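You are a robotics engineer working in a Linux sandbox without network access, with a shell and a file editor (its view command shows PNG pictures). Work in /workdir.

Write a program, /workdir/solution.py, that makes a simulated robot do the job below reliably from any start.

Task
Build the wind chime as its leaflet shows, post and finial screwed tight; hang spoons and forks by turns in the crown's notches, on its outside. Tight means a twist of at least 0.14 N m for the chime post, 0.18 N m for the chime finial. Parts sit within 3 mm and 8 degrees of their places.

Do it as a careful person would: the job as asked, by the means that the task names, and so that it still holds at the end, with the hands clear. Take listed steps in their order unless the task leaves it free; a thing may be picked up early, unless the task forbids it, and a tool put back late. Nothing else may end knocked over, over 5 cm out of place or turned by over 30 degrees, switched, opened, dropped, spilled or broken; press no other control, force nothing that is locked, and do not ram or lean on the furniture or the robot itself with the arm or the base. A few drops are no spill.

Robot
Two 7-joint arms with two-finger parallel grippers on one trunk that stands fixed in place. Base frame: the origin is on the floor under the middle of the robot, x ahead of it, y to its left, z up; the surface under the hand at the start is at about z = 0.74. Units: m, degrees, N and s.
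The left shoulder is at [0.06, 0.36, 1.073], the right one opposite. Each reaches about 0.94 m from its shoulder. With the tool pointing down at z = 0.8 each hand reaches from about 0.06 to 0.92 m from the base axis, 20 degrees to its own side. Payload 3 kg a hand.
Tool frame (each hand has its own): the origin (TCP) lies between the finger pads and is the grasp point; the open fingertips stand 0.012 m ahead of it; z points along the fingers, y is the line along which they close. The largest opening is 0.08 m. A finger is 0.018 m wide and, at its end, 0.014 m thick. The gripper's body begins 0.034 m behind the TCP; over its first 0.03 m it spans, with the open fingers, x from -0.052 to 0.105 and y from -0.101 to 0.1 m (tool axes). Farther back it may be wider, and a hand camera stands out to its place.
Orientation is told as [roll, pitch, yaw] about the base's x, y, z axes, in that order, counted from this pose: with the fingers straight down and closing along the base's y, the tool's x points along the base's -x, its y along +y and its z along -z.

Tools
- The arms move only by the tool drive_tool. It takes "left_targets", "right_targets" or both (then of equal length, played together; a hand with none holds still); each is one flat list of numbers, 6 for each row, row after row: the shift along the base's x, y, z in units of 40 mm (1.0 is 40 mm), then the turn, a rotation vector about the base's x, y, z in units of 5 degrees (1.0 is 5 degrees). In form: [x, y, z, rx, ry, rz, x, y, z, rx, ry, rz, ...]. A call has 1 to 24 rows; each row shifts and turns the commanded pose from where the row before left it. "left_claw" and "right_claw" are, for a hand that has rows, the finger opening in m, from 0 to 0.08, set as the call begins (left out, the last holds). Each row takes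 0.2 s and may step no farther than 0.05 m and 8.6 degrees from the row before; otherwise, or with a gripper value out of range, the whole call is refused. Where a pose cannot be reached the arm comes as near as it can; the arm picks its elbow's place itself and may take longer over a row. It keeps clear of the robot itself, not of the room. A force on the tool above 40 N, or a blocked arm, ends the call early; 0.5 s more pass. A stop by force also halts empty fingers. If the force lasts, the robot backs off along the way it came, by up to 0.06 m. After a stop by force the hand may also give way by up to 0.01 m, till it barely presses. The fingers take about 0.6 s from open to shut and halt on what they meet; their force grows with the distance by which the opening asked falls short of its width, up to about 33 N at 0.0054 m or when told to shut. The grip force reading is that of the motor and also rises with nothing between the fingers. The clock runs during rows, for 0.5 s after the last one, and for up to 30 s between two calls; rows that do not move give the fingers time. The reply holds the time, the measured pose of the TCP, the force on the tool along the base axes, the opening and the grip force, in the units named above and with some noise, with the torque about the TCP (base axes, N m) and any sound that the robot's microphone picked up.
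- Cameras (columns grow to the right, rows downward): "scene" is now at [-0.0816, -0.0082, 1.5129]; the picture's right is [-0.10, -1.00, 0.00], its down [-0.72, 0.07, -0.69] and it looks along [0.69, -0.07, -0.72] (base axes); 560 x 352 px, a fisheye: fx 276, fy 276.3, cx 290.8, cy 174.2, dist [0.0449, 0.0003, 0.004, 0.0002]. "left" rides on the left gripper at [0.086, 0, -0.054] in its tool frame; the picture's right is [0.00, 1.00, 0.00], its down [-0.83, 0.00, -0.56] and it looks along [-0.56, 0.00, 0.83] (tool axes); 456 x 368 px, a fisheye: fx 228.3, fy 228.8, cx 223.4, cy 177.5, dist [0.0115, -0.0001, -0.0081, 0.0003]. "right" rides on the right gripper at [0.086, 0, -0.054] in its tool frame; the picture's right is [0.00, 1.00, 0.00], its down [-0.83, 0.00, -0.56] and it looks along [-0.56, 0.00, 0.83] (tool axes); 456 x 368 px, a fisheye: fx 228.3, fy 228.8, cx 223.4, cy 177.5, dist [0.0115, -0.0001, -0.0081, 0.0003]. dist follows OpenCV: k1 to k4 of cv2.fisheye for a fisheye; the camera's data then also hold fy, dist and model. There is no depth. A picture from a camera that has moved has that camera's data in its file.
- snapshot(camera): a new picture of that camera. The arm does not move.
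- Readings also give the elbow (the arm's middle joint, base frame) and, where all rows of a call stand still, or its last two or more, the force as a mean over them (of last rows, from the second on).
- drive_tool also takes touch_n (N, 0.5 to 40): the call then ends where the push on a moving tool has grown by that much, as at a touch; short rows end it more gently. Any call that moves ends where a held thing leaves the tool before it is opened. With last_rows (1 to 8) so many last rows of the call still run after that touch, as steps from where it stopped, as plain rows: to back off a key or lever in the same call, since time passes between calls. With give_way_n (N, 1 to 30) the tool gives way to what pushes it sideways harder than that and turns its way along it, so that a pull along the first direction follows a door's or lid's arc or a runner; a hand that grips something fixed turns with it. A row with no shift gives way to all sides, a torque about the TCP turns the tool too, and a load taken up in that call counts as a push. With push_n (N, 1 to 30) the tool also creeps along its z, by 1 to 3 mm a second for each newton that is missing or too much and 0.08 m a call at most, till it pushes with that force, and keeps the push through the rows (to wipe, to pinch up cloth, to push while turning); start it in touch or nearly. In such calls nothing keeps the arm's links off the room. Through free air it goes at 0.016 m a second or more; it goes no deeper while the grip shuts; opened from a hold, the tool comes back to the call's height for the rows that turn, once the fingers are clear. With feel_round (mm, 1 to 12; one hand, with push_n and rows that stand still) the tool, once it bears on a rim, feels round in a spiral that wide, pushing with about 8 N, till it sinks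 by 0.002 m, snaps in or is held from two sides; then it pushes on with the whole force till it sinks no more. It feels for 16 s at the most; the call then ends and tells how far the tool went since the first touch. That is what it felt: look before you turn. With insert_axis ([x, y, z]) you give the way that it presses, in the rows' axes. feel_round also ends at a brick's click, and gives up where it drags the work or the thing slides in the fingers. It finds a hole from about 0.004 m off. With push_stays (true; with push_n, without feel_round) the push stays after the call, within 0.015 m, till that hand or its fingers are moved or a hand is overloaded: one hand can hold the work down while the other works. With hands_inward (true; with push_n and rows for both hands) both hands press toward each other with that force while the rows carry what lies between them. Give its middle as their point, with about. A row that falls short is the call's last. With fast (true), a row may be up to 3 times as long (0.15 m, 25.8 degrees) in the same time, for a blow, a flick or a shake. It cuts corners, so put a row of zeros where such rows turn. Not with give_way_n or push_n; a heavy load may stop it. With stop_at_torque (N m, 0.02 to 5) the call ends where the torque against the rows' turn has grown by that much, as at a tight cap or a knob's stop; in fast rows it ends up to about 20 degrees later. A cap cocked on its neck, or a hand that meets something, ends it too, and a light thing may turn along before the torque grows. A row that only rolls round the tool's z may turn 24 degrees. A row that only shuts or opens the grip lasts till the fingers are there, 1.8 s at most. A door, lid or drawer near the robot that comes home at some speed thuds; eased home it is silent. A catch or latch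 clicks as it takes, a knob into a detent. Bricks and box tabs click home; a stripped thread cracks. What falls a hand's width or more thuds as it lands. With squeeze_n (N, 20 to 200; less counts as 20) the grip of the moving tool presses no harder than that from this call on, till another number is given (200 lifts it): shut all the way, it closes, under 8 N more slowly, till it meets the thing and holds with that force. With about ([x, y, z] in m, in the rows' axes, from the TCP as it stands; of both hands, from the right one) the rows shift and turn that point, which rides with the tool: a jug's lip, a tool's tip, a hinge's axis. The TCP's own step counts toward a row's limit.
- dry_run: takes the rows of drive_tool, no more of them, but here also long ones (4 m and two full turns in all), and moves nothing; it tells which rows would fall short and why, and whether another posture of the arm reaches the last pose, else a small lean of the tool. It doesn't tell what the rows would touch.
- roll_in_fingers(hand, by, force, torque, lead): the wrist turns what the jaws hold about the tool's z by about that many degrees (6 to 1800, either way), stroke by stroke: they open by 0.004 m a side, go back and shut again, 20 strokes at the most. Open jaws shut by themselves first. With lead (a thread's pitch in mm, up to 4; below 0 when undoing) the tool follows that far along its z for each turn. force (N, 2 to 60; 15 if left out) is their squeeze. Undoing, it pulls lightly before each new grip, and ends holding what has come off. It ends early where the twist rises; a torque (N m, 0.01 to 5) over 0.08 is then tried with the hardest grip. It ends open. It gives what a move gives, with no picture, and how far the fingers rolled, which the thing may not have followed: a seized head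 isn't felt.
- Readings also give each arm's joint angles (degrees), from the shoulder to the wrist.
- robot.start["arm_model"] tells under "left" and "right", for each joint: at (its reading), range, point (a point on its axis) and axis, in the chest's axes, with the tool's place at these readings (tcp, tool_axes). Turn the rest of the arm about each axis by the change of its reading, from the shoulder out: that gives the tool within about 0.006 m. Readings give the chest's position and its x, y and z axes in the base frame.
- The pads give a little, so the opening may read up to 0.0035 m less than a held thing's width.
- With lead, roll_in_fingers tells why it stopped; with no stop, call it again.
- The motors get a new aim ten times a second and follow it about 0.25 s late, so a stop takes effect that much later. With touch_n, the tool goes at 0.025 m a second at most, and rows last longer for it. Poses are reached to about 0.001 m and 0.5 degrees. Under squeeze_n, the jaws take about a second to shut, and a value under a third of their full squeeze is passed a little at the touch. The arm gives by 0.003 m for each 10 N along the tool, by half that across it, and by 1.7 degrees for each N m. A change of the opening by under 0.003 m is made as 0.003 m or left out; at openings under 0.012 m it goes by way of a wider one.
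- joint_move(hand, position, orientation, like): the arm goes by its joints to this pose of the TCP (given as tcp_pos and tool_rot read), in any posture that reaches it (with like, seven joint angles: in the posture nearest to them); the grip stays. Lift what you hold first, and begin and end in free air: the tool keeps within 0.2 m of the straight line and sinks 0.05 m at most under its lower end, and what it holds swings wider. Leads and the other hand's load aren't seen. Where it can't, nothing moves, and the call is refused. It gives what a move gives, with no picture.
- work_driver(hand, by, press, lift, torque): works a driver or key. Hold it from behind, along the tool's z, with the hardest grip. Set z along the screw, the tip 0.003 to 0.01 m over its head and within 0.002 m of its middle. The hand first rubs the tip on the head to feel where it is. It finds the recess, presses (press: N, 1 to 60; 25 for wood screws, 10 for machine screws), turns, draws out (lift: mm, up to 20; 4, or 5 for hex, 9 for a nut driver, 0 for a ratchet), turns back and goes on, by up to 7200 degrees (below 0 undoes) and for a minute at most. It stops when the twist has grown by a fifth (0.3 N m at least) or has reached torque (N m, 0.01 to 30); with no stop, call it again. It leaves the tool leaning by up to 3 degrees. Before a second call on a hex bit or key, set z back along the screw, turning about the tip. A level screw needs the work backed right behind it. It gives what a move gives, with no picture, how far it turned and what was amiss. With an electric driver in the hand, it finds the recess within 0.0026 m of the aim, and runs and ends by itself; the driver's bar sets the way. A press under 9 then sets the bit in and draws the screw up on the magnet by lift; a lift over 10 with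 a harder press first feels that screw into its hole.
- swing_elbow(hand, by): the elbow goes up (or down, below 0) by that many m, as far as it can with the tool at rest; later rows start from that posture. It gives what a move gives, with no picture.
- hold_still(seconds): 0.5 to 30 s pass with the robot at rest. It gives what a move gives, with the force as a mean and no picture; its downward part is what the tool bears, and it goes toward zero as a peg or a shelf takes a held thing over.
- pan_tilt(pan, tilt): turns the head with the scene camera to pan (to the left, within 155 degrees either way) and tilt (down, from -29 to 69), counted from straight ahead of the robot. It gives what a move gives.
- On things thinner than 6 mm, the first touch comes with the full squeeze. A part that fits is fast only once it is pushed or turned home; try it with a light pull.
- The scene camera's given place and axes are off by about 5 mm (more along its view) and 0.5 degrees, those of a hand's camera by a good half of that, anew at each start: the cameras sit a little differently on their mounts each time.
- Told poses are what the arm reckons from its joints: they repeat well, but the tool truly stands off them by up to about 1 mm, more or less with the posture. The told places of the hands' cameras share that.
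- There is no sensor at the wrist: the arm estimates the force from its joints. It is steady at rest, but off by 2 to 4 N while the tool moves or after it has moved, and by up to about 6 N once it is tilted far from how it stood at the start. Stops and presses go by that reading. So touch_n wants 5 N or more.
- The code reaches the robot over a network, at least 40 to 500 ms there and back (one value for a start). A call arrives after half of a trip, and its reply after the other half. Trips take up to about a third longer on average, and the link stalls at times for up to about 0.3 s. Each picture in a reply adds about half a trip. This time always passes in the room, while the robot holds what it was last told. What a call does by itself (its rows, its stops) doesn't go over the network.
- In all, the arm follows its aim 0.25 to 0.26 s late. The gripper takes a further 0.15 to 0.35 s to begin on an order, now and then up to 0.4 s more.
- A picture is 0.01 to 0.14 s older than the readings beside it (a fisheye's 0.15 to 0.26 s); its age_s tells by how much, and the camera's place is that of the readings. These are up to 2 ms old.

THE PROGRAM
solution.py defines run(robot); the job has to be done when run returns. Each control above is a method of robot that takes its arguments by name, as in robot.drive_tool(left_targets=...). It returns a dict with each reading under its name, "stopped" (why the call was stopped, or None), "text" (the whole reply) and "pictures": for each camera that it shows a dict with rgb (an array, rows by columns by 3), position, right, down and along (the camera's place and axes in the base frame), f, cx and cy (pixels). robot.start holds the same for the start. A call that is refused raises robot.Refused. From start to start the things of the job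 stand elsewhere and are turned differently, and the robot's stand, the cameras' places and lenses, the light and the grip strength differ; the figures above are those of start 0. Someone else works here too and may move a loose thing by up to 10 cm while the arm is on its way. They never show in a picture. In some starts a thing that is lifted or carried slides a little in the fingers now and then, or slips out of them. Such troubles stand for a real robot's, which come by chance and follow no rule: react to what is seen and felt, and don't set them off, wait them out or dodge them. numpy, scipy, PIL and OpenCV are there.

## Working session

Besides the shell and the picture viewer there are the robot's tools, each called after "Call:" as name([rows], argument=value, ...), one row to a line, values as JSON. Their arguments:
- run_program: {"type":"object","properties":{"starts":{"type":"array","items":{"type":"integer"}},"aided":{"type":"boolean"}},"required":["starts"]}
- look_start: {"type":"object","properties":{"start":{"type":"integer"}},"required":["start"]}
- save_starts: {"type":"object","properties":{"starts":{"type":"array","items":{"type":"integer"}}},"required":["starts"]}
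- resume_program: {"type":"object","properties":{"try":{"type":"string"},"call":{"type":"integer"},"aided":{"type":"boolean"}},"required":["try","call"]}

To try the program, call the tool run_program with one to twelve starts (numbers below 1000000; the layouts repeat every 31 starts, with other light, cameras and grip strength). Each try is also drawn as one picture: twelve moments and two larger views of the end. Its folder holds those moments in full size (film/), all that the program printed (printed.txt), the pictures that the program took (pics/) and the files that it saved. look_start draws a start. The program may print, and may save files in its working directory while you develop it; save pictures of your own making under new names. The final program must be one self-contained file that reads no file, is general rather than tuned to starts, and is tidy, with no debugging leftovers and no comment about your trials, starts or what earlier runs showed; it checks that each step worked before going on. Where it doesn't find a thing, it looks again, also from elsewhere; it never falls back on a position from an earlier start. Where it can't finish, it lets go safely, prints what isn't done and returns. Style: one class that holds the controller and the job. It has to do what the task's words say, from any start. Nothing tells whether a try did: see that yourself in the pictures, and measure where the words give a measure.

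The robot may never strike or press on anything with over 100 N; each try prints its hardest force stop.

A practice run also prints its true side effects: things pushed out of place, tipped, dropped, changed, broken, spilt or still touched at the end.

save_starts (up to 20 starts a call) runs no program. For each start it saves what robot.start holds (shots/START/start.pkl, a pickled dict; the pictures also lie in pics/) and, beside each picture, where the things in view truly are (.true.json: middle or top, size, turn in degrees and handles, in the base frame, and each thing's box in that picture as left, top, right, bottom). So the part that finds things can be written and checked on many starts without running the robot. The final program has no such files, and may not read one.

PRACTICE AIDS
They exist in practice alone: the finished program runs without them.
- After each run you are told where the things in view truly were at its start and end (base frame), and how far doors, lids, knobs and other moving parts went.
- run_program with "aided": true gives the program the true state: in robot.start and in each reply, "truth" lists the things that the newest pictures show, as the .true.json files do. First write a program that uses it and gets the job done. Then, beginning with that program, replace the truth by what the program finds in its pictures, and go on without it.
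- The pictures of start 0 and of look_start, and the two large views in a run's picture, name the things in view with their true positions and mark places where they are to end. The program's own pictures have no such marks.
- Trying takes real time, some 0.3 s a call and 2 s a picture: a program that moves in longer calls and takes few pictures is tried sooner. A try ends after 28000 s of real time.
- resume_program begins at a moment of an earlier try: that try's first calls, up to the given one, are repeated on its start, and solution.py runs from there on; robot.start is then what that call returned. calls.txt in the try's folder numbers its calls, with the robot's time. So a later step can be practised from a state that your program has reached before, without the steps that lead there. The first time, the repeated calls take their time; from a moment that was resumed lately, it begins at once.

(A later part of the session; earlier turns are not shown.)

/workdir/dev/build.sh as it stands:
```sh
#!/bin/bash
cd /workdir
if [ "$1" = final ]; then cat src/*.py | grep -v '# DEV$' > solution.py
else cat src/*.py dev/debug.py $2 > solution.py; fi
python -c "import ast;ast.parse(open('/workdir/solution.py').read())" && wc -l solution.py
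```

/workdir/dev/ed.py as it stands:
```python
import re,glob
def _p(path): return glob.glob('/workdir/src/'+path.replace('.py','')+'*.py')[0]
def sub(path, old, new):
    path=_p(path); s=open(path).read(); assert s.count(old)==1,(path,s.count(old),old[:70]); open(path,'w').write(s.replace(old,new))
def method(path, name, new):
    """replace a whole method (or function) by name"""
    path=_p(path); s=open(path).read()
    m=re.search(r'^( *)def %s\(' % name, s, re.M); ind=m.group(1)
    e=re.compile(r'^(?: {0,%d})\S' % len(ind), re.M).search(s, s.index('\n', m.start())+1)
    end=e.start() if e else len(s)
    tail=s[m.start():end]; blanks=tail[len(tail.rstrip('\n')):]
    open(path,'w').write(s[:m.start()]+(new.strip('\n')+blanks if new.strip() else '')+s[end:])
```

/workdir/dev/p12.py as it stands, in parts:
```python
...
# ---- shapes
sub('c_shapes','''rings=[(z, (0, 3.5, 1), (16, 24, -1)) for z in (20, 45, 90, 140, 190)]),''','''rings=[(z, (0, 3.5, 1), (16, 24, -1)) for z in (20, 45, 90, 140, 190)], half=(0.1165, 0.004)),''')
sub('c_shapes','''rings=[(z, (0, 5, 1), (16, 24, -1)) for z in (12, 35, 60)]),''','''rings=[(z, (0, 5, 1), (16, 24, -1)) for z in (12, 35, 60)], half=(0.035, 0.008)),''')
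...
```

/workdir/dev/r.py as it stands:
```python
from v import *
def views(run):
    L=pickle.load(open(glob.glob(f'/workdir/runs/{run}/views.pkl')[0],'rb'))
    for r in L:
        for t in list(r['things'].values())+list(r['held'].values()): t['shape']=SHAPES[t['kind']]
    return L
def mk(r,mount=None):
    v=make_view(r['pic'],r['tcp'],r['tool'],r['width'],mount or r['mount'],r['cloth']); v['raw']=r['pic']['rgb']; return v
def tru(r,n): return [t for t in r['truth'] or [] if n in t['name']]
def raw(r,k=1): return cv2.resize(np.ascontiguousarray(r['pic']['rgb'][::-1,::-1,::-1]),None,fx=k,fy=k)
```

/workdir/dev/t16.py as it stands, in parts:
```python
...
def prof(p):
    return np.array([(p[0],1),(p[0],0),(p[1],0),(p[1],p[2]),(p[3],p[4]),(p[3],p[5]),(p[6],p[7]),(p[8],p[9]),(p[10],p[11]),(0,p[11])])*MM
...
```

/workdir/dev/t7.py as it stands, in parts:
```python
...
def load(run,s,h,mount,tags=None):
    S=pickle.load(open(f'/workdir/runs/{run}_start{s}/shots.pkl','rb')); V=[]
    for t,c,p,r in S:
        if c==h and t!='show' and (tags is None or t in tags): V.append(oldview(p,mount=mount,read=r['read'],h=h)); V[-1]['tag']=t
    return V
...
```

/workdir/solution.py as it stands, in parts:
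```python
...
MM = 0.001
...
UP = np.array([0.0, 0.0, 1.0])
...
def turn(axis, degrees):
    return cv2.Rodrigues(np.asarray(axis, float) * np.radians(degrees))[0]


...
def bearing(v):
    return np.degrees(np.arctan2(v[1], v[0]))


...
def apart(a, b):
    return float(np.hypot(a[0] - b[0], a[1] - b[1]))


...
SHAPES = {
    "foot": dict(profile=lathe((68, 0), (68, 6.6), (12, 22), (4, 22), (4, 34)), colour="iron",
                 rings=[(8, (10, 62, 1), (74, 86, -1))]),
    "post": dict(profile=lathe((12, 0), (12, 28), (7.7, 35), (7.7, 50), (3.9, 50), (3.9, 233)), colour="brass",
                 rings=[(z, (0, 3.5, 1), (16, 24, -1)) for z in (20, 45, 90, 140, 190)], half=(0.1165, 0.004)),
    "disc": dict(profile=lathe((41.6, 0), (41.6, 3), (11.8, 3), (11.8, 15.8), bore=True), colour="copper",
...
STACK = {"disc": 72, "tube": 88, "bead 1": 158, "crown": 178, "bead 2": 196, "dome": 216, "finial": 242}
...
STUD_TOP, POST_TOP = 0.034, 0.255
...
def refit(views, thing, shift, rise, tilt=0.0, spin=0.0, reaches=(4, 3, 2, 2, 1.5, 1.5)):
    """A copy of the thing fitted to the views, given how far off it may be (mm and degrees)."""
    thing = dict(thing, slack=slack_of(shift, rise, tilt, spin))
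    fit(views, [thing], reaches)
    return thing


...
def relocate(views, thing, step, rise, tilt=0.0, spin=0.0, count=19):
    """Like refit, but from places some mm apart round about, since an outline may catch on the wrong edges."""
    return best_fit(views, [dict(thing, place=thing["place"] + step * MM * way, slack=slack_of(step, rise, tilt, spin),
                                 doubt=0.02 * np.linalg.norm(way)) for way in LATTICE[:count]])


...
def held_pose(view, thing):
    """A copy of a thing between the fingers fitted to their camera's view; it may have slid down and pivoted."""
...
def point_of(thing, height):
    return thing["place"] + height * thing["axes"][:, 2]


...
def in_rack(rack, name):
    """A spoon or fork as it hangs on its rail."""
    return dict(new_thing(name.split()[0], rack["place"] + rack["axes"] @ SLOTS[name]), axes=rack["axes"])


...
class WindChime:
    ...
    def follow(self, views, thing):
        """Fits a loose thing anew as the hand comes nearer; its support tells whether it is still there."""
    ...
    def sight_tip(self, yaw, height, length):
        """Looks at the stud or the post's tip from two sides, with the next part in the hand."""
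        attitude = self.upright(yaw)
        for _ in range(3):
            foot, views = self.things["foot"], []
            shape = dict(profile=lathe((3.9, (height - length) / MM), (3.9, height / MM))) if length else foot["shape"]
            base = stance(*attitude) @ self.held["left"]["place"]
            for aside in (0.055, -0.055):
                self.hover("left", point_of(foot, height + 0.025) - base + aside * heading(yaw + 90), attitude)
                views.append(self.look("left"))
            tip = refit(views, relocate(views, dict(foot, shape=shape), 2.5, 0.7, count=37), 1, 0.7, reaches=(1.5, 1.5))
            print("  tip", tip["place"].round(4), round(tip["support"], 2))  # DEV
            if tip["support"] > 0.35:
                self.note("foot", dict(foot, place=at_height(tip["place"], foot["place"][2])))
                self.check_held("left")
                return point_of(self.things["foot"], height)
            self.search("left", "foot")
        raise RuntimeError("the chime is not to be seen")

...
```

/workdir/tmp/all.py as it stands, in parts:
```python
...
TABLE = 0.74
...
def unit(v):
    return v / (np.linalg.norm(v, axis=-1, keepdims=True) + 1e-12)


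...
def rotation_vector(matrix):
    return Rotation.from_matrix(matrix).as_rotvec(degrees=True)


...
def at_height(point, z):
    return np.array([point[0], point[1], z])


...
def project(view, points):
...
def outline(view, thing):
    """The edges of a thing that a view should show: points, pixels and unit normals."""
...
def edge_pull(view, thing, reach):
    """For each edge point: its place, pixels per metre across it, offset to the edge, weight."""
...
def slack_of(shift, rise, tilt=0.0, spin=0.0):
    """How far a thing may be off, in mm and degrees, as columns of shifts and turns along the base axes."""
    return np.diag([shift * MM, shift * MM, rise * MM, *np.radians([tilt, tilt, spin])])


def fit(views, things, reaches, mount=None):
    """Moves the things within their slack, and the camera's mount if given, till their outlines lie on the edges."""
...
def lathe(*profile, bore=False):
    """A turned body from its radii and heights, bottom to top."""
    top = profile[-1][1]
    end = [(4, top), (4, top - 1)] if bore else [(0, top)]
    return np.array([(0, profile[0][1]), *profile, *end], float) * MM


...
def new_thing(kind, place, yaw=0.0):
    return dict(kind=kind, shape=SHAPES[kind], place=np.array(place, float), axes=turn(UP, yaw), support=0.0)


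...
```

View /workdir/tmp/a.png

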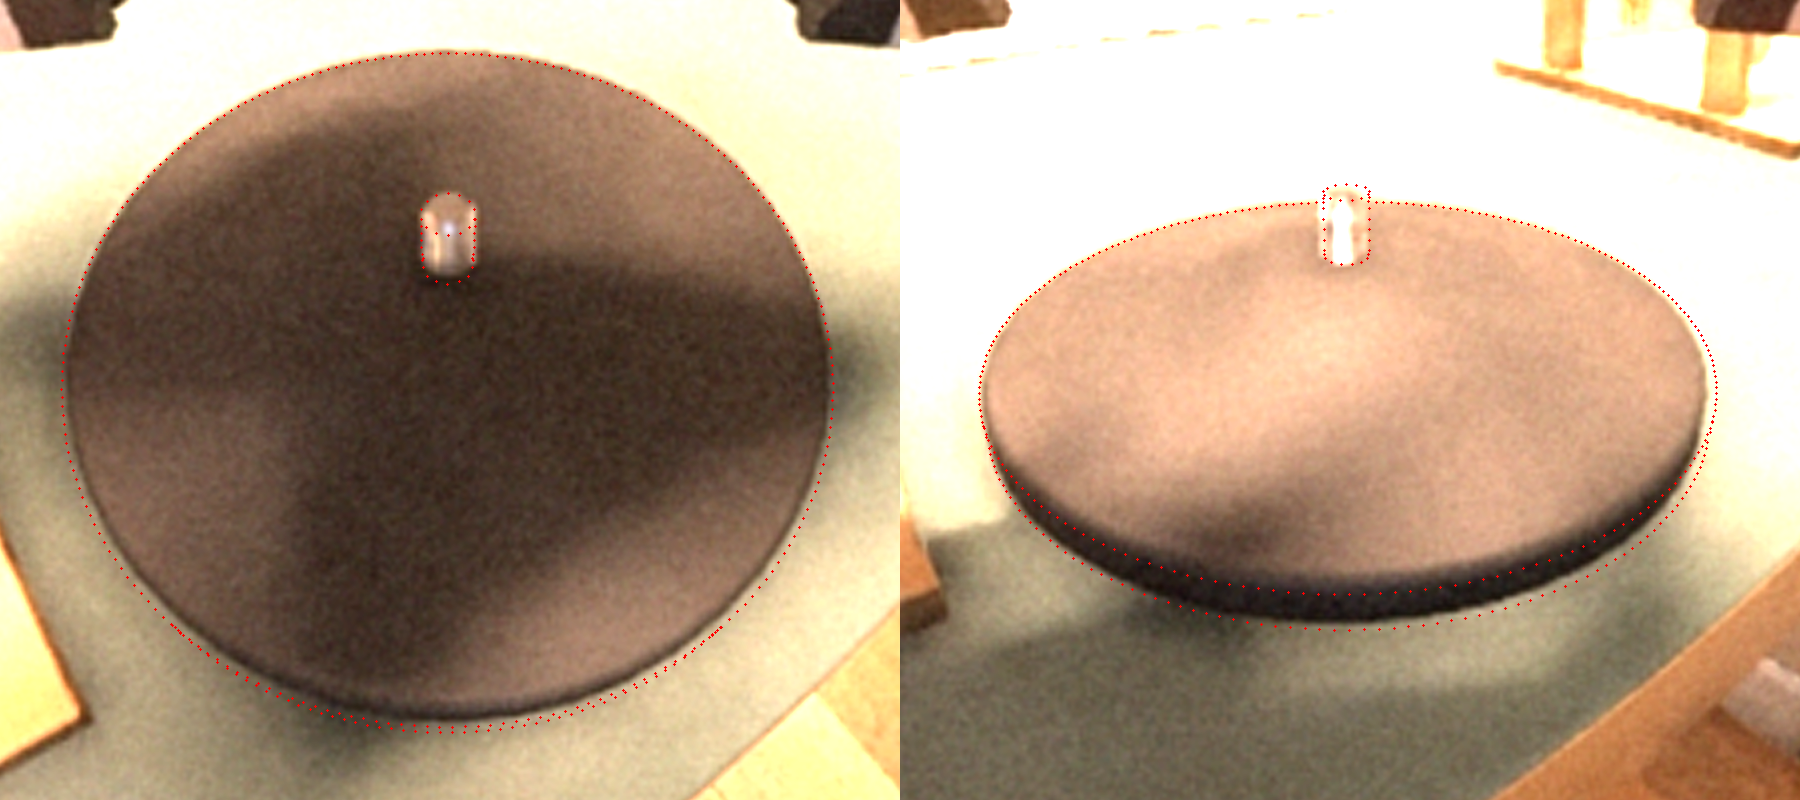

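```bash
cd /workdir/dev && cat > t54.py <<'EOF'
from r import *
import pickle,sys
TM=pickle.load(open('../tmp/true_mounts.pkl','rb'))
D=[]
for run,m in TM.items():
    L=views(run)
    idx=[i for i,r in enumerate(L) if 'study_foot left' in r['stage'].split('/')[-1]]
    if len(idx)<4: continue
    S=[L[i] for i in idx[-4:]]
    T_=[x for q in S for x in tru(q,'foot')]
    D.append((run,m,S,np.r_[T_[0]['centre'][:2],T_[0]['foot_top_z'][0]]))
print(len(D))
def test(prof):
    E=[]
    for run,m,S,p in D:
        mount=list(S[0]['mount']); V=[mk(q) for q in S]
        t=dict(S[0]['things']['foot']); t['shape']=dict(profile=lathe(*prof)); t['place']=at_height(t['place'],TABLE); t['slack']=slack_of(6,.3,0,0)
        fit(V,[t],(6,5,4,3,3,2,2,1.5),mount)
        E.append(np.r_[(mount[0]-m[0])*1000,rotation_vector(mount[1].T@m[1]),(t['place']-p)*1000,t['support']])
    print(prof[:-3],np.mean(E,0).round(2),np.std(E,0)[:6].round(2))
tail=((12,22),(4,22),(4,34))
for head in [((68,0),(68,6.6)),((67.5,0),(67.5,6.6)),((67.5,0),(67.5,7.5)),((67.7,0),(67.7,7.5)),((67.7,0),(67.7,8)),((67.2,0),(67.2,7.5)),((67.7,0),(67.7,6),(66,8.5)),((67.7,0),(67.7,5),(65,8.5))]:
    test(head+tail)
EOF
python t54.py
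```

```text
17
((68, 0), (68, 6.6)) [-0.48  0.1  -2.07 -0.03  0.47  0.18 -0.   -0.05  0.38  0.65] [0.47 0.37 0.44 0.1  0.13 0.16]
((67.5, 0), (67.5, 6.6)) [-1.12  0.09 -1.16 -0.03  0.5   0.17 -0.05 -0.06  0.4   0.65] [0.47 0.39 0.42 0.09 0.14 0.15]
((67.5, 0), (67.5, 7.5)) [-0.74  0.09 -1.6  -0.03  0.35  0.17 -0.02 -0.05  0.25  0.64] [0.43 0.38 0.41 0.1  0.12 0.19]
((67.7, 0), (67.7, 7.5)) [-0.47  0.09 -1.96 -0.03  0.33  0.17 -0.01 -0.06  0.24  0.64] [0.43 0.38 0.43 0.1  0.12 0.19]
((67.7, 0), (67.7, 8)) [-0.03  0.09 -2.11 -0.03  0.17  0.17 -0.01 -0.06  0.21  0.63] [0.44 0.39 0.41 0.1  0.12 0.18]
((67.2, 0), (67.2, 7.5)) [-1.14  0.09 -1.06 -0.03  0.36  0.16 -0.04 -0.05  0.28  0.64] [0.44 0.38 0.39 0.1  0.12 0.18]
((67.7, 0), (67.7, 6), (66, 8.5)) [ 0.58  0.12  0.49 -0.04 -0.19  0.18 -0.01  0.01 -0.08  0.59] [0.41 0.37 0.34 0.11 0.11 0.23]
((67.7, 0), (67.7, 5), (65, 8.5)) [ 0.82  0.13  1.59 -0.05 -0.24  0.2   0.   -0.01 -0.26  0.67] [0.41 0.36 0.48 0.1  0.13 0.21]
```

```bash
cd /workdir/dev && sed -i '/^for head in/,$d' t54.py && cat > t54b.py <<'EOF'
exec(open('t54.py').read())
for head in [((68,0),(68,5),(66,8)),((68,0),(68,5),(65.5,8)),((68,0),(68,5),(65,8)),((68,0),(68,4.5),(64,8.5)),((68,0),(68,6),(66,8)),((68,0),(68,5.5),(65,8.5)),((67.8,0),(67.8,5.3),(65.5,8)),((67.8,0),(67.8,5.5),(65.5,8.2)),((67.8,0),(67.8,5),(66,7.5))]:
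    test(head+tail)
EOF
python t54b.py
```

```text
17
((68, 0), (68, 5), (66, 8)) [ 0.63  0.1   0.64 -0.04 -0.1   0.17  0.    0.01 -0.09  0.57] [0.41 0.36 0.39 0.1  0.12 0.24]
((68, 0), (68, 5), (65.5, 8)) [ 0.7   0.11  0.68 -0.05 -0.03  0.2   0.01 -0.02 -0.19  0.68] [0.4  0.37 0.45 0.1  0.11 0.22]
((68, 0), (68, 5), (65, 8)) [-0.01  0.12  0.2  -0.04  0.23  0.19  0.   -0.04  0.05  0.63] [0.39 0.37 0.35 0.11 0.1  0.2 ]
((68, 0), (68, 4.5), (64, 8.5)) [-0.11  0.13  0.74 -0.04  0.25  0.19  0.   -0.03 -0.09  0.62] [0.39 0.39 0.31 0.11 0.11 0.21]
((68, 0), (68, 6), (66, 8)) [ 0.1   0.11 -0.85 -0.04  0.21  0.19  0.01 -0.05  0.17  0.65] [0.46 0.37 0.39 0.1  0.12 0.17]
((68, 0), (68, 5.5), (65, 8.5)) [ 0.31  0.12 -0.08 -0.04  0.11  0.19  0.01 -0.04  0.06  0.63] [0.45 0.37 0.34 0.1  0.12 0.17]
((67.8, 0), (67.8, 5.3), (65.5, 8)) [ 0.42  0.13  0.75 -0.04 -0.    0.2  -0.   -0.02 -0.15  0.68] [0.4  0.36 0.45 0.1  0.11 0.22]
((67.8, 0), (67.8, 5.5), (65.5, 8.2)) [ 0.55  0.13  0.65 -0.04 -0.05  0.21  0.   -0.02 -0.16  0.68] [0.4  0.37 0.45 0.1  0.11 0.23]
((67.8, 0), (67.8, 5), (66, 7.5)) [ 0.37  0.11  0.81 -0.05  0.01  0.19 -0.   -0.01 -0.08  0.68] [0.4  0.36 0.46 0.1  0.1  0.23]
```

```bash
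cd /workdir/dev && cat > t55.py <<'EOF'
from r import *
import pickle,sys
from solution import WindChime
tail=((12,22),(4,22),(4,34))
P={'old':((68,0),(68,6.6)),'new':((68,0),(68,5.5),(65,8.5)),'n2':((68,0),(68,5),(65.5,8))}
res={}
for run in sorted(glob.glob('/workdir/runs/03[01]_start*')):
    run=run.split('/')[-1]; L=views(run)
    idx=[i for i,r in enumerate(L) if 'study_foot left' in r['stage'].split('/')[-1]]
    if len(idx)<4: continue
    S=[L[i] for i in idx[-4:]]
    for key,head in P.items():
        shape=dict(SHAPES['foot'],profile=lathe(*head,*tail)); shape.pop('surface',None)
        mount=list(S[0]['mount']); V=[mk(q) for q in S]
        t=dict(S[0]['things']['foot'],shape=shape); t['place']=at_height(t['place'],TABLE); t['slack']=slack_of(6,.3,0,0)
        fit(V,[t],(6,5,4,3,3,2,2,1.5),mount); footz=t['place'][2]
        for i,r in enumerate(L):
            if i<idx[-1] or i+2>=len(L): continue
            last=r['stage'].split('/')[-1]
            if last.startswith('close_in left') and L[i-1]['stage']!=r['stage'] and L[i+2]['stage']==r['stage']:
                name=' '.join(last.split()[2:]); kind=name.split()[0]
                if kind in('finial','foot'): continue
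                th=dict(r['things'][name]); T_=[x for q in L[i:i+3] for x in tru(q,kind) if apart(x['centre'],th['place'])<0.008 and x['tilt']%180<3]
                if not T_: continue
                V=[]
                for q in L[i:i+3]:
                    V.append(mk(q,mount)); th=WindChime.follow(None,V,th)
                ax=turn(UP,bearing(L[i+2]['tool'][:,1])-90)
                mid=point_of(th,th['shape']['profile'][:,1].max()/2)
                e=np.r_[mid[:2]-T_[-1]['centre'][:2],th['place'][2]-T_[-1]['foot_top_z'][0]]@ax*1000
                res.setdefault((key,'part '+kind),[]).append(e)
            if last.startswith('sight_tip') and L[i-1]['stage']!=r['stage'] and L[i+1]['stage']==r['stage'] and 'left' in r['held']:
                kind=r['held']['left']['kind']; name=r['held']['left']['name']
                T_=[x for q in L[i:i+2] for x in tru(q,'foot')]
                if not T_: continue
                foot=dict(r['things']['foot'],shape=shape); foot['place']=at_height(foot['place'],footz)
                length=0 if kind=='post' else .012 if kind=='finial' else min(POST_TOP-STACK[name]*MM,.06)
                sh=dict(profile=lathe((3.9,(POST_TOP-length)/MM),(3.9,POST_TOP/MM))) if length else shape
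                V=[mk(q,mount) for q in L[i:i+2]]
                tip=refit(V,relocate(V,dict(foot,shape=sh),2.5,.7,count=7),1,.7,reaches=(1.5,1.5))
                ax=turn(UP,bearing(r['tool'][:,1])-90)
                e=np.r_[tip['place'][:2]-T_[-1]['centre'][:2],tip['place'][2]-TABLE]@ax*1000
                res.setdefault((key,'tip '+kind),[]).append(e)
for what in sorted({k[1] for k in res}):
    print(what.ljust(12),*[f"{key} {np.median(res[key,what],0).round(1)} sd{np.std(res[key,what],0).round(1)}" for key in P],len(res['old',what]))
EOF
cd /workdir && dev/build.sh dev >/dev/null; cd dev; time python t55.py
```

```text
part bead    old [-0.8  0.1  2.1] sd[0.7 0.5 0.6] new [-0.6  0.   0.4] sd[0.8 0.5 0.6] n2 [-0.6  0.  -0.4] sd[0.8 0.5 0.6] 35
part crown   old [0.3 0.2 0.6] sd[0.3 0.5 0.3] new [ 0.2  0.1 -0.9] sd[0.3 0.4 0.2] n2 [ 0.   0.2 -1.4] sd[0.3 0.4 0.3] 17
part disc    old [-0.7 -0.1  1.9] sd[0.3 0.4 0.4] new [-0.8 -0.1  0.3] sd[0.3 0.4 0.4] n2 [-1.  -0.1 -0.3] sd[0.3 0.4 0.4] 21
part dome    old [-0.8  0.1  2. ] sd[0.3 0.5 0.4] new [-0.8  0.1  0.3] sd[0.4 0.5 0.3] n2 [-0.9  0.1 -0.4] sd[0.3 0.5 0.4] 13
part post    old [ 0.8 -0.1 -2.7] sd[0.8 0.4 1.7] new [ 2.  -0.1 -4.4] sd[0.8 0.4 1.8] n2 [ 2.  -0.1 -5. ] sd[0.6 0.4 1.3] 23
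part tube    old [-0.6  0.1  1.7] sd[0.4 0.5 0.5] new [-0.4  0.1 -0.2] sd[0.4 0.5 0.4] n2 [-0.4  0.1 -0.8] sd[0.4 0.5 0.5] 19
tip bead     old [-0.1  0.1 -0.5] sd[0.6 0.5 0.5] new [ 0.1  0.2 -2. ] sd[0.5 0.5 0.5] n2 [ 0.1  0.2 -2.5] sd[0.5 0.6 0.6] 32
tip crown    old [-0.2  0.1 -0.5] sd[0.5 0.5 0.6] new [ 0.   0.1 -2. ] sd[0.5 0.5 0.6] n2 [ 0.   0.1 -2.6] sd[0.5 0.5 1.1] 18
tip disc     old [ 0.2 -0.2 -0.7] sd[2.  1.3 0.4] new [ 0.2 -0.1 -2.1] sd[1.5 1.  0.8] n2 [ 0.1 -0.1 -2.7] sd[2.  1.3 0.6] 23
tip dome     old [ 0.2  0.1 -0.1] sd[0.6 0.6 0.7] new [ 0.2  0.2 -0.9] sd[0.6 0.6 0.5] n2 [ 0.1  0.2 -1.3] sd[0.6 0.6 0.8] 12
tip finial   old [-0.3 -0.  -0.1] sd[0.6 0.3 0.5] new [-0.2 -0.  -0.7] sd[0.6 0.4 0.6] n2 [-0.  -0.  -1.2] sd[1.2 0.5 0.8] 12
tip post     old [-1.7 -0.1 -0. ] sd[0.5 0.6 0.5] new [-0.2 -0.1 -0.4] sd[0.9 0.6 0.3] n2 [ 0.6 -0.1 -0.4] sd[0.5 0.7 0.7] 26
tip tube     old [-0.5 -0.2 -0.9] sd[0.4 0.4 0.5] new [-0.2 -0.2 -2.5] sd[0.4 0.4 0.5] n2 [-0.2 -0.1 -2.8] sd[0.5 0.4 0.5] 18
real	4m45.368s
user	4m44.659s
sys	0m0.811s
```

```bash
cd /workdir/dev && cat > t56.py <<'EOF'
from r import *
import pickle,sys
TM=pickle.load(open('../tmp/true_mounts.pkl','rb'))
def tile(q,m,t,centre,k=6,half=330,dots=True):
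    v=mk(q,m)
    im=cv2.resize(np.ascontiguousarray(q['pic']['rgb'][:,:,::-1]),None,fx=k,fy=k,interpolation=cv2.INTER_CUBIC)
    P,px,n=outline(v,t)
    if dots:
      for p in px: cv2.circle(im,tuple(np.int32((p+.5)*k)),1,(0,0,255),-1)
    c=np.int32(project(v,centre)*k); im=cv2.copyMakeBorder(im,half,half,half,half,0)
    return im[c[1]:c[1]+2*half,c[0]+half//3:c[0]+2*half-half//3][::-1,::-1]
if __name__=='__main__':
  run=sys.argv[1]; m=TM[run]; L=views(run); tiles=[]
  for i,r in enumerate(L):
    last=r['stage'].split('/')[-1]
    T_=tru(r,'post')
    if not T_: continue
    t=new_thing('post',np.r_[T_[0]['centre'][:2],T_[0]['foot_top_z'][0]])
    if last.startswith('tighten_post') and L[i-1]['stage']==r['stage']: tiles.append(tile(r,m,t,point_of(t,.03))); print(T_[0])
    if last.startswith('close_in left post') and L[i+1]['stage']!=r['stage']: tiles.append(tile(r,m,t,point_of(t,.04),k=10)); print(T_[0]['foot_top_z'],T_[0]['tilt'])
    if last.startswith('sight_tip') and r['held']['left']['kind'] in('finial','bead') and L[i-1]['stage']!=r['stage']: tiles.append(tile(r,m,t,point_of(t,.22),k=8))
  cv2.imwrite('../tmp/a.png',np.hstack(tiles[:4]))
EOF
python t56.py 031_start0
```

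```text
[0.748, 0.981] 0
{'name': 'chime post', 'centre': [0.606, -0.079, 0.878], 'size': [0.025, 0.025, 0.233], 'yaw': -132.0, 'tilt': 0, 'foot_top_z': [0.762, 0.995]}
```

View /workdir/tmp/a.png

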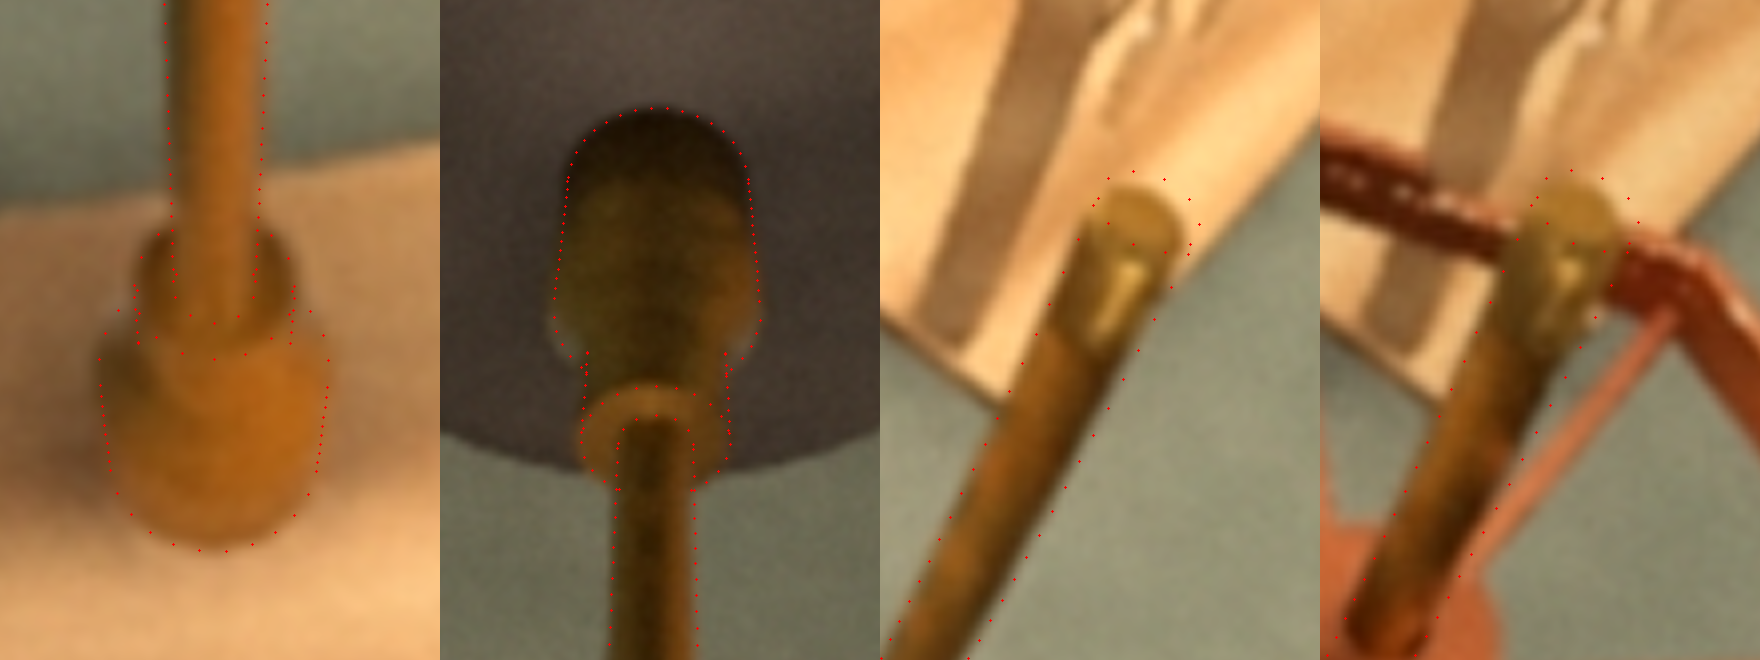

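```bash
cd /workdir/dev && cat > t57.py <<'EOF'
from r import *
import pickle,sys
TM=pickle.load(open('../tmp/true_mounts.pkl','rb'))
D={'peg':[],'side':[],'tip':[]}
for run,m in TM.items():
    L=views(run)
    for i,r in enumerate(L[:-1]):
        last=r['stage'].split('/')[-1]; T_=tru(r,'post')
        if not T_ or T_[0]['tilt']>1: continue
        p=np.r_[T_[0]['centre'][:2],T_[0]['foot_top_z'][0]]
        if last.startswith('tighten_post') and L[i-1]['stage']==r['stage'] and p[2]<.763: D['side'].append((mk(r,m),p))
        if last.startswith('close_in left post') and L[i+1]['stage']!=r['stage']: D['peg'].append((mk(r,m),p))
        if last.startswith('sight_tip') and 'left' in r['held'] and r['held']['left']['kind'] in('bead','tube') and p[2]<.763: D['tip'].append((mk(r,m),p))
for k,zs in (('peg',[(2,26),(36,49),(55,100),(100,150),(150,215)]),('side',[(2,26),(36,49),(55,100),(100,150)]),('tip',[(170,218),(222,232)])):
    R={}
    for v,p in D[k]:
        t=refit([v],new_thing('post',p) if k!='tip' else dict(new_thing('post',p),shape=dict(profile=lathe((3.9,170),(3.9,233)))),1,.01,reaches=(3,2,2))
        P,G,o,mm=edge_pull(v,t,2.5); loc=P-t['place']; rad=unit(loc*[1,1,0]); g=(G*rad).sum(1); side=abs(G[:,2])<0.45*np.linalg.norm(G,axis=1)
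        for a,b in zs:
            s=(loc[:,2]>a*MM)&(loc[:,2]<b*MM)&(mm>.3)
            if s.sum()>3: R.setdefault((a,b),[]).append(np.median(o[s]/g[s])*1000)
        for z in (0,28,50,233):
            s=(abs(loc[:,2]-z*MM)<1e-5)&(mm>.3)&(abs(G[:,2])>0.1*np.linalg.norm(G,axis=1))
            if s.sum()>3:
                A=np.c_[g,G[:,2]][s]; R.setdefault(('ring',z),[]).append(np.linalg.solve(A.T@A+np.eye(2)*2e4,A.T@o[s])*1000)
    print(k,len(D[k]),{a:np.median(b,0).round(2).tolist() for a,b in R.items()})
EOF
python t57.py
```

```text
peg 17 {(2, 26): 0.23, (36, 49): -0.02, (55, 100): -0.1, (100, 150): -0.13, (150, 215): -0.16, ('ring', 0): [0.12, -0.13], ('ring', 28): [-0.24, 1.85], ('ring', 50): [-0.02, 0.05], ('ring', 233): [-1.23, -0.38]}
side 35 {(2, 26): 0.14, (36, 49): -0.06, (55, 100): -0.09, (100, 150): -0.03, ('ring', 0): [0.1, 0.18], ('ring', 28): [0.45, -0.07], ('ring', 50): [0.21, 0.08]}
tip 96 {(170, 218): -0.32, (222, 232): -0.12, ('ring', 233): [-0.24, -0.29]}
```

```bash
cd /workdir/dev && cat > t58.py <<'EOF'
from r import *
import pickle,sys
from solution import WindChime
tail=((12,22),(4,22),(4,34)); head=((68,0),(68,5.5),(65,8.5))
shape=dict(SHAPES['foot'],profile=lathe(*head,*tail)); shape.pop('surface',None)
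res={}
posts={'a':((12,0),(12,28),(7.7,35),(7.7,50),(3.9,50),(3.9,233)),'b':((12.2,0),(12.2,28),(7.7,35),(7.7,50),(3.75,50),(3.75,233)),'c':((12.2,0),(12.2,28.5),(7.7,35),(7.7,50),(3.65,50),(3.65,233))}
tips={'a':3.9,'b':3.75,'c':3.6}
for run in sorted(glob.glob('/workdir/runs/03[01]_start*'))[int(sys.argv[1])::2]:
    run=run.split('/')[-1]; L=views(run)
    idx=[i for i,r in enumerate(L) if 'study_foot left' in r['stage'].split('/')[-1]]
    if len(idx)<4: continue
    S=[L[i] for i in idx[-4:]]
    mount=list(S[0]['mount']); V=[mk(q) for q in S]
    t=dict(S[0]['things']['foot'],shape=shape); t['place']=at_height(t['place'],TABLE); t['slack']=slack_of(6,.3,0,0)
    fit(V,[t],(6,5,4,3,3,2,2,1.5),mount); footz=t['place'][2]
    for key in posts:
        ps=dict(SHAPES['post'],profile=lathe(*posts[key])); ps.pop('surface',None)
        for i,r in enumerate(L):
            if i<idx[-1] or i+2>=len(L): continue
            last=r['stage'].split('/')[-1]
            if last.startswith('close_in left post') and L[i-1]['stage']!=r['stage'] and L[i+2]['stage']==r['stage']:
                th=dict(r['things']['post'],shape=ps); T_=[x for q in L[i:i+3] for x in tru(q,'post') if apart(x['centre'],th['place'])<0.008 and x['tilt']%180<3]
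                if not T_: continue
                V=[]
                for q in L[i:i+3]:
                    V.append(mk(q,mount)); th=WindChime.follow(None,V,th)
                ax=turn(UP,bearing(L[i+2]['tool'][:,1])-90); p=np.r_[T_[-1]['centre'][:2],T_[-1]['foot_top_z'][0]]
                res.setdefault((key,'post base'),[]).append((th['place']-p)@ax*1000)
                res.setdefault((key,'post top'),[]).append((point_of(th,.215)-p-.215*UP)@ax*1000)
            if last.startswith('sight_tip') and L[i-1]['stage']!=r['stage'] and L[i+1]['stage']==r['stage'] and 'left' in r['held']:
                kind=r['held']['left']['kind']; name=r['held']['left']['name']
                T_=[x for q in L[i:i+2] for x in tru(q,'foot')]
                if not T_ or kind not in('bead','finial','dome'): continue
                foot=dict(r['things']['foot'],shape=shape); foot['place']=at_height(foot['place'],footz)
                length=.012 if kind=='finial' else min(POST_TOP-STACK[name]*MM,.06)
                sh=dict(profile=lathe((tips[key],(POST_TOP-length)/MM),(tips[key],POST_TOP/MM)))
                V=[mk(q,mount) for q in L[i:i+2]]
                tip=refit(V,relocate(V,dict(foot,shape=sh),2.5,.7,count=7),1,.7,reaches=(1.5,1.5))
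                ax=turn(UP,bearing(r['tool'][:,1])-90)
                res.setdefault((key,'tip '+kind),[]).append(np.r_[np.r_[tip['place'][:2]-T_[-1]['centre'][:2],tip['place'][2]-TABLE]@ax*1000,tip['support']*10])
for what in sorted({k[1] for k in res}):
    print(what.ljust(11),*[f"{key} {np.median(res[key,what],0).round(1)} sd{np.std(res[key,what],0).round(1)[:3]}" for key in posts],len(res['a',what]))
EOF
(python t58.py 0 > ../tmp/o0 & python t58.py 1 > ../tmp/o1; wait); cat ../tmp/o0 ../tmp/o1
```

```text
post base   a [ 1.  -0.1 -4.7] sd[0.7 0.4 1.9] b [ 0.6 -0.1 -2. ] sd[0.4 0.4 1.2] c [ 0.1 -0.1 -1. ] sd[0.5 0.4 1.3] 11
post top    a [ 2.8 -0.  -4.7] sd[0.7 0.3 1.9] b [-0.2 -0.  -2. ] sd[1.  0.3 1.2] c [-1.1  0.  -1. ] sd[0.9 0.3 1.3] 11
tip bead    a [ 0.   0.4 -2.1  6.3] sd[0.5 0.7 0.3] b [ 0.1  0.4 -2.1  6.7] sd[0.5 0.7 0.4] c [ 0.1  0.3 -2.1  6.7] sd[0.5 0.7 0.3] 16
tip dome    a [ 0.1  0.2 -0.7  6.1] sd[0.3 0.8 0.5] b [ 0.2  0.2 -1.2  6.2] sd[0.3 0.8 0.7] c [ 0.2  0.2 -1.   6.2] sd[0.3 0.8 0.6] 5
tip finial  a [ 0.2  0.1 -0.7  4.8] sd[0.6 0.5 0.6] b [ 0.2  0.1 -0.6  5.4] sd[0.6 0.4 0.7] c [ 0.2  0.1 -0.7  5.8] sd[0.6 0.4 0.8] 5
post base   a [ 0.7 -0.2 -4.1] sd[0.9 0.6 1.7] b [ 0.3 -0.2 -2. ] sd[0.7 0.6 1.2] c [-0.  -0.2 -1. ] sd[0.7 0.6 1. ] 12
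post top    a [ 2.6 -0.4 -4.2] sd[1.2 0.4 1.7] b [-0.2 -0.3 -2. ] sd[1.5 0.3 1.2] c [-1.  -0.3 -1. ] sd[1.4 0.3 1. ] 12
tip bead    a [ 0.1 -0.1 -1.8  6.2] sd[0.5 0.4 0.6] b [ 0.3 -0.1 -1.7  6.4] sd[0.5 0.3 0.5] c [ 0.2 -0.1 -1.6  6.4] sd[0.5 0.3 0.5] 16
tip dome    a [ 0.5  0.  -1.   5.9] sd[0.7 0.3 0.5] b [ 0.5 -0.  -0.8  6. ] sd[0.7 0.3 0.6] c [ 0.4 -0.1 -1.   6.1] sd[0.6 0.3 0.5] 7
tip finial  a [-0.4 -0.1 -0.7  5.3] sd[0.4 0.3 0.7] b [-0.5  0.  -0.5  5.4] sd[1.1 0.6 0.7] c [-0.6  0.2 -0.5  5.4] sd[1.  0.6 0.6] 7
```

```bash
cd /workdir/dev && python - <<'EOF'
from ed import *
sub('c_shapes','lathe((68, 0), (68, 6.6), (12, 22), (4, 22), (4, 34)), colour','lathe((68, 0), (68, 5.5), (65, 8.5), (12, 22), (4, 22), (4, 34)), colour')
sub('c_shapes','lathe((12, 0), (12, 28), (7.7, 35), (7.7, 50), (3.9, 50), (3.9, 233))','lathe((12.2, 0), (12.2, 28.5), (7.7, 35), (7.7, 50), (3.7, 50), (3.7, 233))')
sub('f_job','lathe((3.9, (height - length) / MM), (3.9, height / MM))','lathe((3.7, (height - length) / MM), (3.7, height / MM))')
EOF
cd .. && dev/build.sh dev >/dev/null; cd dev; cat > t59.py <<'EOF'
from r import *
import pickle,sys
from solution import WindChime
res={}; NM={}
for run in sorted(glob.glob('/workdir/runs/03[01]_start*'))[int(sys.argv[1])::2]:
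    run=run.split('/')[-1]; L=views(run); M={}
    for hand in('left','right'):
        idx=[i for i,r in enumerate(L) if 'study_foot '+hand in r['stage'].split('/')[-1]]
        if len(idx)<4: continue
        S=[L[i] for i in idx[-4:]]
        mount=list(S[0]['mount']); V=[mk(q) for q in S]
        t=dict(S[0]['things']['foot']); t['place']=at_height(t['place'],TABLE); t['slack']=slack_of(6,.3,0,0)
        fit(V,[t],(6,5,4,3,3,2,2,1.5),mount); M[hand]=mount
    NM[run]=M
    if len(M)<2: continue
    for key in('old','new'):
        for i,r in enumerate(L[:-2]):
            last=r['stage'].split('/')[-1]; mount=M[r['hand']] if key=='new' else None
            if last.startswith('check_held') and 'sight_tip' not in r['stage']:
                hand=r['hand']; h=r['held'][hand]; th=dict(h,place=r['tcp']+r['tool']@h['place'],axes=r['tool']@h['axes'])
                t=held_pose(mk(r,mount),th); res.setdefault((key,'held '+h['kind']),[]).append((t['place']-th['place'])@turn(UP,bearing(r['tool'][:,1])-90)*1000)
            if last.startswith('close_in right') and L[i-1]['stage']!=r['stage'] and L[i+2]['stage']==r['stage'] and 'foot' not in last:
                name=' '.join(last.split()[2:]); th=dict(r['things'][name]); V=[]
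                T_=[x for q in L[i:i+3] for x in tru(q,name.split()[0]) if apart(x['centre'],th['place'])<0.012]
                if not T_: continue
                for q in L[i:i+3]:
                    V.append(mk(q,mount)); th=WindChime.follow(None,V,th)
                rk=r['things']['rack']; ax=rk['axes']
                res.setdefault((key,'rack '+th['kind']),[]).append((th['place']-np.r_[T_[-1]['centre'][:2],T_[-1]['foot_top_z'][1]])@ax*1000)
                res.setdefault((key,'slot '+th['kind']),[]).append((th['place']-in_rack(rk,name)['place'])@ax*1000)
            if last.startswith('sight_notch') and L[i-1]['stage']!=r['stage'] and L[i+1]['stage']==r['stage']:
                T_=tru(r,'crown'); c=dict(r['things']['crown'],behind=[r['things']['bead 2'],r['things']['dome']]); V=[]
                if not T_: continue
                for q in L[i:i+2]:
                    V.append(mk(q,mount)); c=relocate(V,c,2.5,1,.3,4,count=7)
                res.setdefault((key,'crown'),[]).append((c['place']-np.r_[T_[0]['centre'][:2],T_[0]['foot_top_z'][0]])@turn(UP,bearing(r['tool'][:,1])-90)*1000)
                res.setdefault((key,'crownz'),[]).append([0,0,T_[0]['foot_top_z'][0]*1000])
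pickle.dump(NM,open(f'../tmp/new_mounts{sys.argv[1]}.pkl','wb'))
for what in sorted({k[1] for k in res}):
    print(what.ljust(11),*[f"{key} {np.median(res[key,what],0).round(1)} sd{np.std(res[key,what],0).round(1)[:3]}" for key in('old','new')],len(res['old',what]))
EOF
(python t59.py 0 > ../tmp/o0 & python t59.py 1 > ../tmp/o1; wait); cat ../tmp/o0; grep -E "rack|crown|spoon|fork|finial" ../tmp/o1; grep -h "  hook" ../runs/031*/printed.txt | awk '{print $NF}' | tr -d ']' | sort -n | awk '{printf "%.1f ",$1}'
```

```text
crown       old [-0.7 -0.3  0.2] sd[0.7 0.4 0.3] new [-1.  -0.1 -0.6] sd[0.8 0.4 0.3] 16
crownz      old [  0.   0. 918.] sd[0. 0. 0.] new [  0.   0. 918.] sd[0. 0. 0.] 16
held bead   old [-0.   0.1 -0.1] sd[0.2 0.1 1.6] new [ 0.   0.1 -1.9] sd[0.3 0.1 1.6] 16
held crown  old [0.3 0.2 0. ] sd[0.3 0.1 1.6] new [ 0.1  0.1 -1.5] sd[0.4 0.1 1.6] 9
held disc   old [ 0.4  0.1 -0.3] sd[0.2 0.2 0.5] new [ 0.2  0.1 -1.8] sd[0.2 0.2 0.6] 12
held dome   old [ 0.2  0.2 -0.4] sd[0.2 0.1 1.5] new [ 0.   0.1 -2.1] sd[0.3 0.1 1.2] 5
held finial old [0.1 0.  0.7] sd[0.2 0.1 0.2] new [-0.   0.1 -0.7] sd[0.1 0.1 0.2] 5
held fork   old [0.  0.3 0.2] sd[0.  0.2 0.6] new [-0.   0.2 -0.7] sd[0.  0.2 0.9] 15
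held post   old [ 0.1 -0.2 -0.1] sd[0.8 0.3 1.2] new [ 1.  -0.2 -1. ] sd[0.7 0.3 2.7] 11
held spoon  old [-0.   0.2  0.1] sd[0.1 0.2 0.6] new [-0.1  0.2 -1.3] sd[0.1 0.2 0.9] 20
held tube   old [ 0.4 -0.  -0.1] sd[0.3 0.4 0.2] new [ 0.6 -0.  -1.7] sd[0.3 0.4 0.2] 10
rack fork   old [-5.2  0.7 -0.5] sd[1.3 0.6 0.9] new [-5.3  0.6 -1.7] sd[1.3 0.6 0.7] 20
rack spoon  old [-4.4  0.3 -0.6] sd[0.8 0.5 1. ] new [-4.6  0.3 -2. ] sd[0.9 0.5 0.8] 20
slot fork   old [ 0.2 -0.2 -0.6] sd[0.8 0.4 1. ] new [-0.  -0.3 -1.8] sd[0.7 0.4 0.8] 20
slot spoon  old [ 0.8  0.6 -0.9] sd[0.7 0.3 1.1] new [ 0.5  0.5 -2.2] sd[0.6 0.3 0.9] 20
crown       old [-0.   0.3 -0.7] sd[0.6 0.6 0.5] new [-0.3  0.6 -1.3] sd[0.7 0.5 0.5] 20
crownz      old [  0.   0. 918.] sd[0. 0. 0.] new [  0.   0. 918.] sd[0. 0. 0.] 20
held crown  old [ 0.3  0.1 -0. ] sd[0.3 0.1 0.6] new [ 0.2  0.  -1.5] sd[0.4 0.1 0.6] 7
held finial old [0.1 0.  1.3] sd[0.1 0.1 0.7] new [ 0.1  0.1 -0.4] sd[0.1 0.1 0.6] 8
held fork   old [0.  0.1 0.7] sd[0.  0.2 0.8] new [-0.   0.1 -0.2] sd[0.  0.2 0.5] 18
held spoon  old [-0.   0.1  0.2] sd[0.1 0.2 0.7] new [-0.1  0.1 -0.5] sd[0.1 0.2 0.8] 27
rack fork   old [-4.6 -0.1 -0.9] sd[0.7 0.5 0.9] new [-4.7 -0.1 -2. ] sd[0.8 0.5 0.9] 24
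rack spoon  old [-4.3  0.1 -0.6] sd[0.8 0.5 0.8] new [-4.5  0.1 -2.4] sd[0.8 0.5 1.2] 28
slot fork   old [ 0.3 -0.5 -0.9] sd[0.8 0.6 0.7] new [ 0.2 -0.4 -2.1] sd[0.8 0.5 0.8] 24
slot spoon  old [ 0.5  0.8 -0.8] sd[0.7 0.4 0.7] new [ 0.5  0.9 -2.3] sd[0.7 0.4 1.1] 28
```

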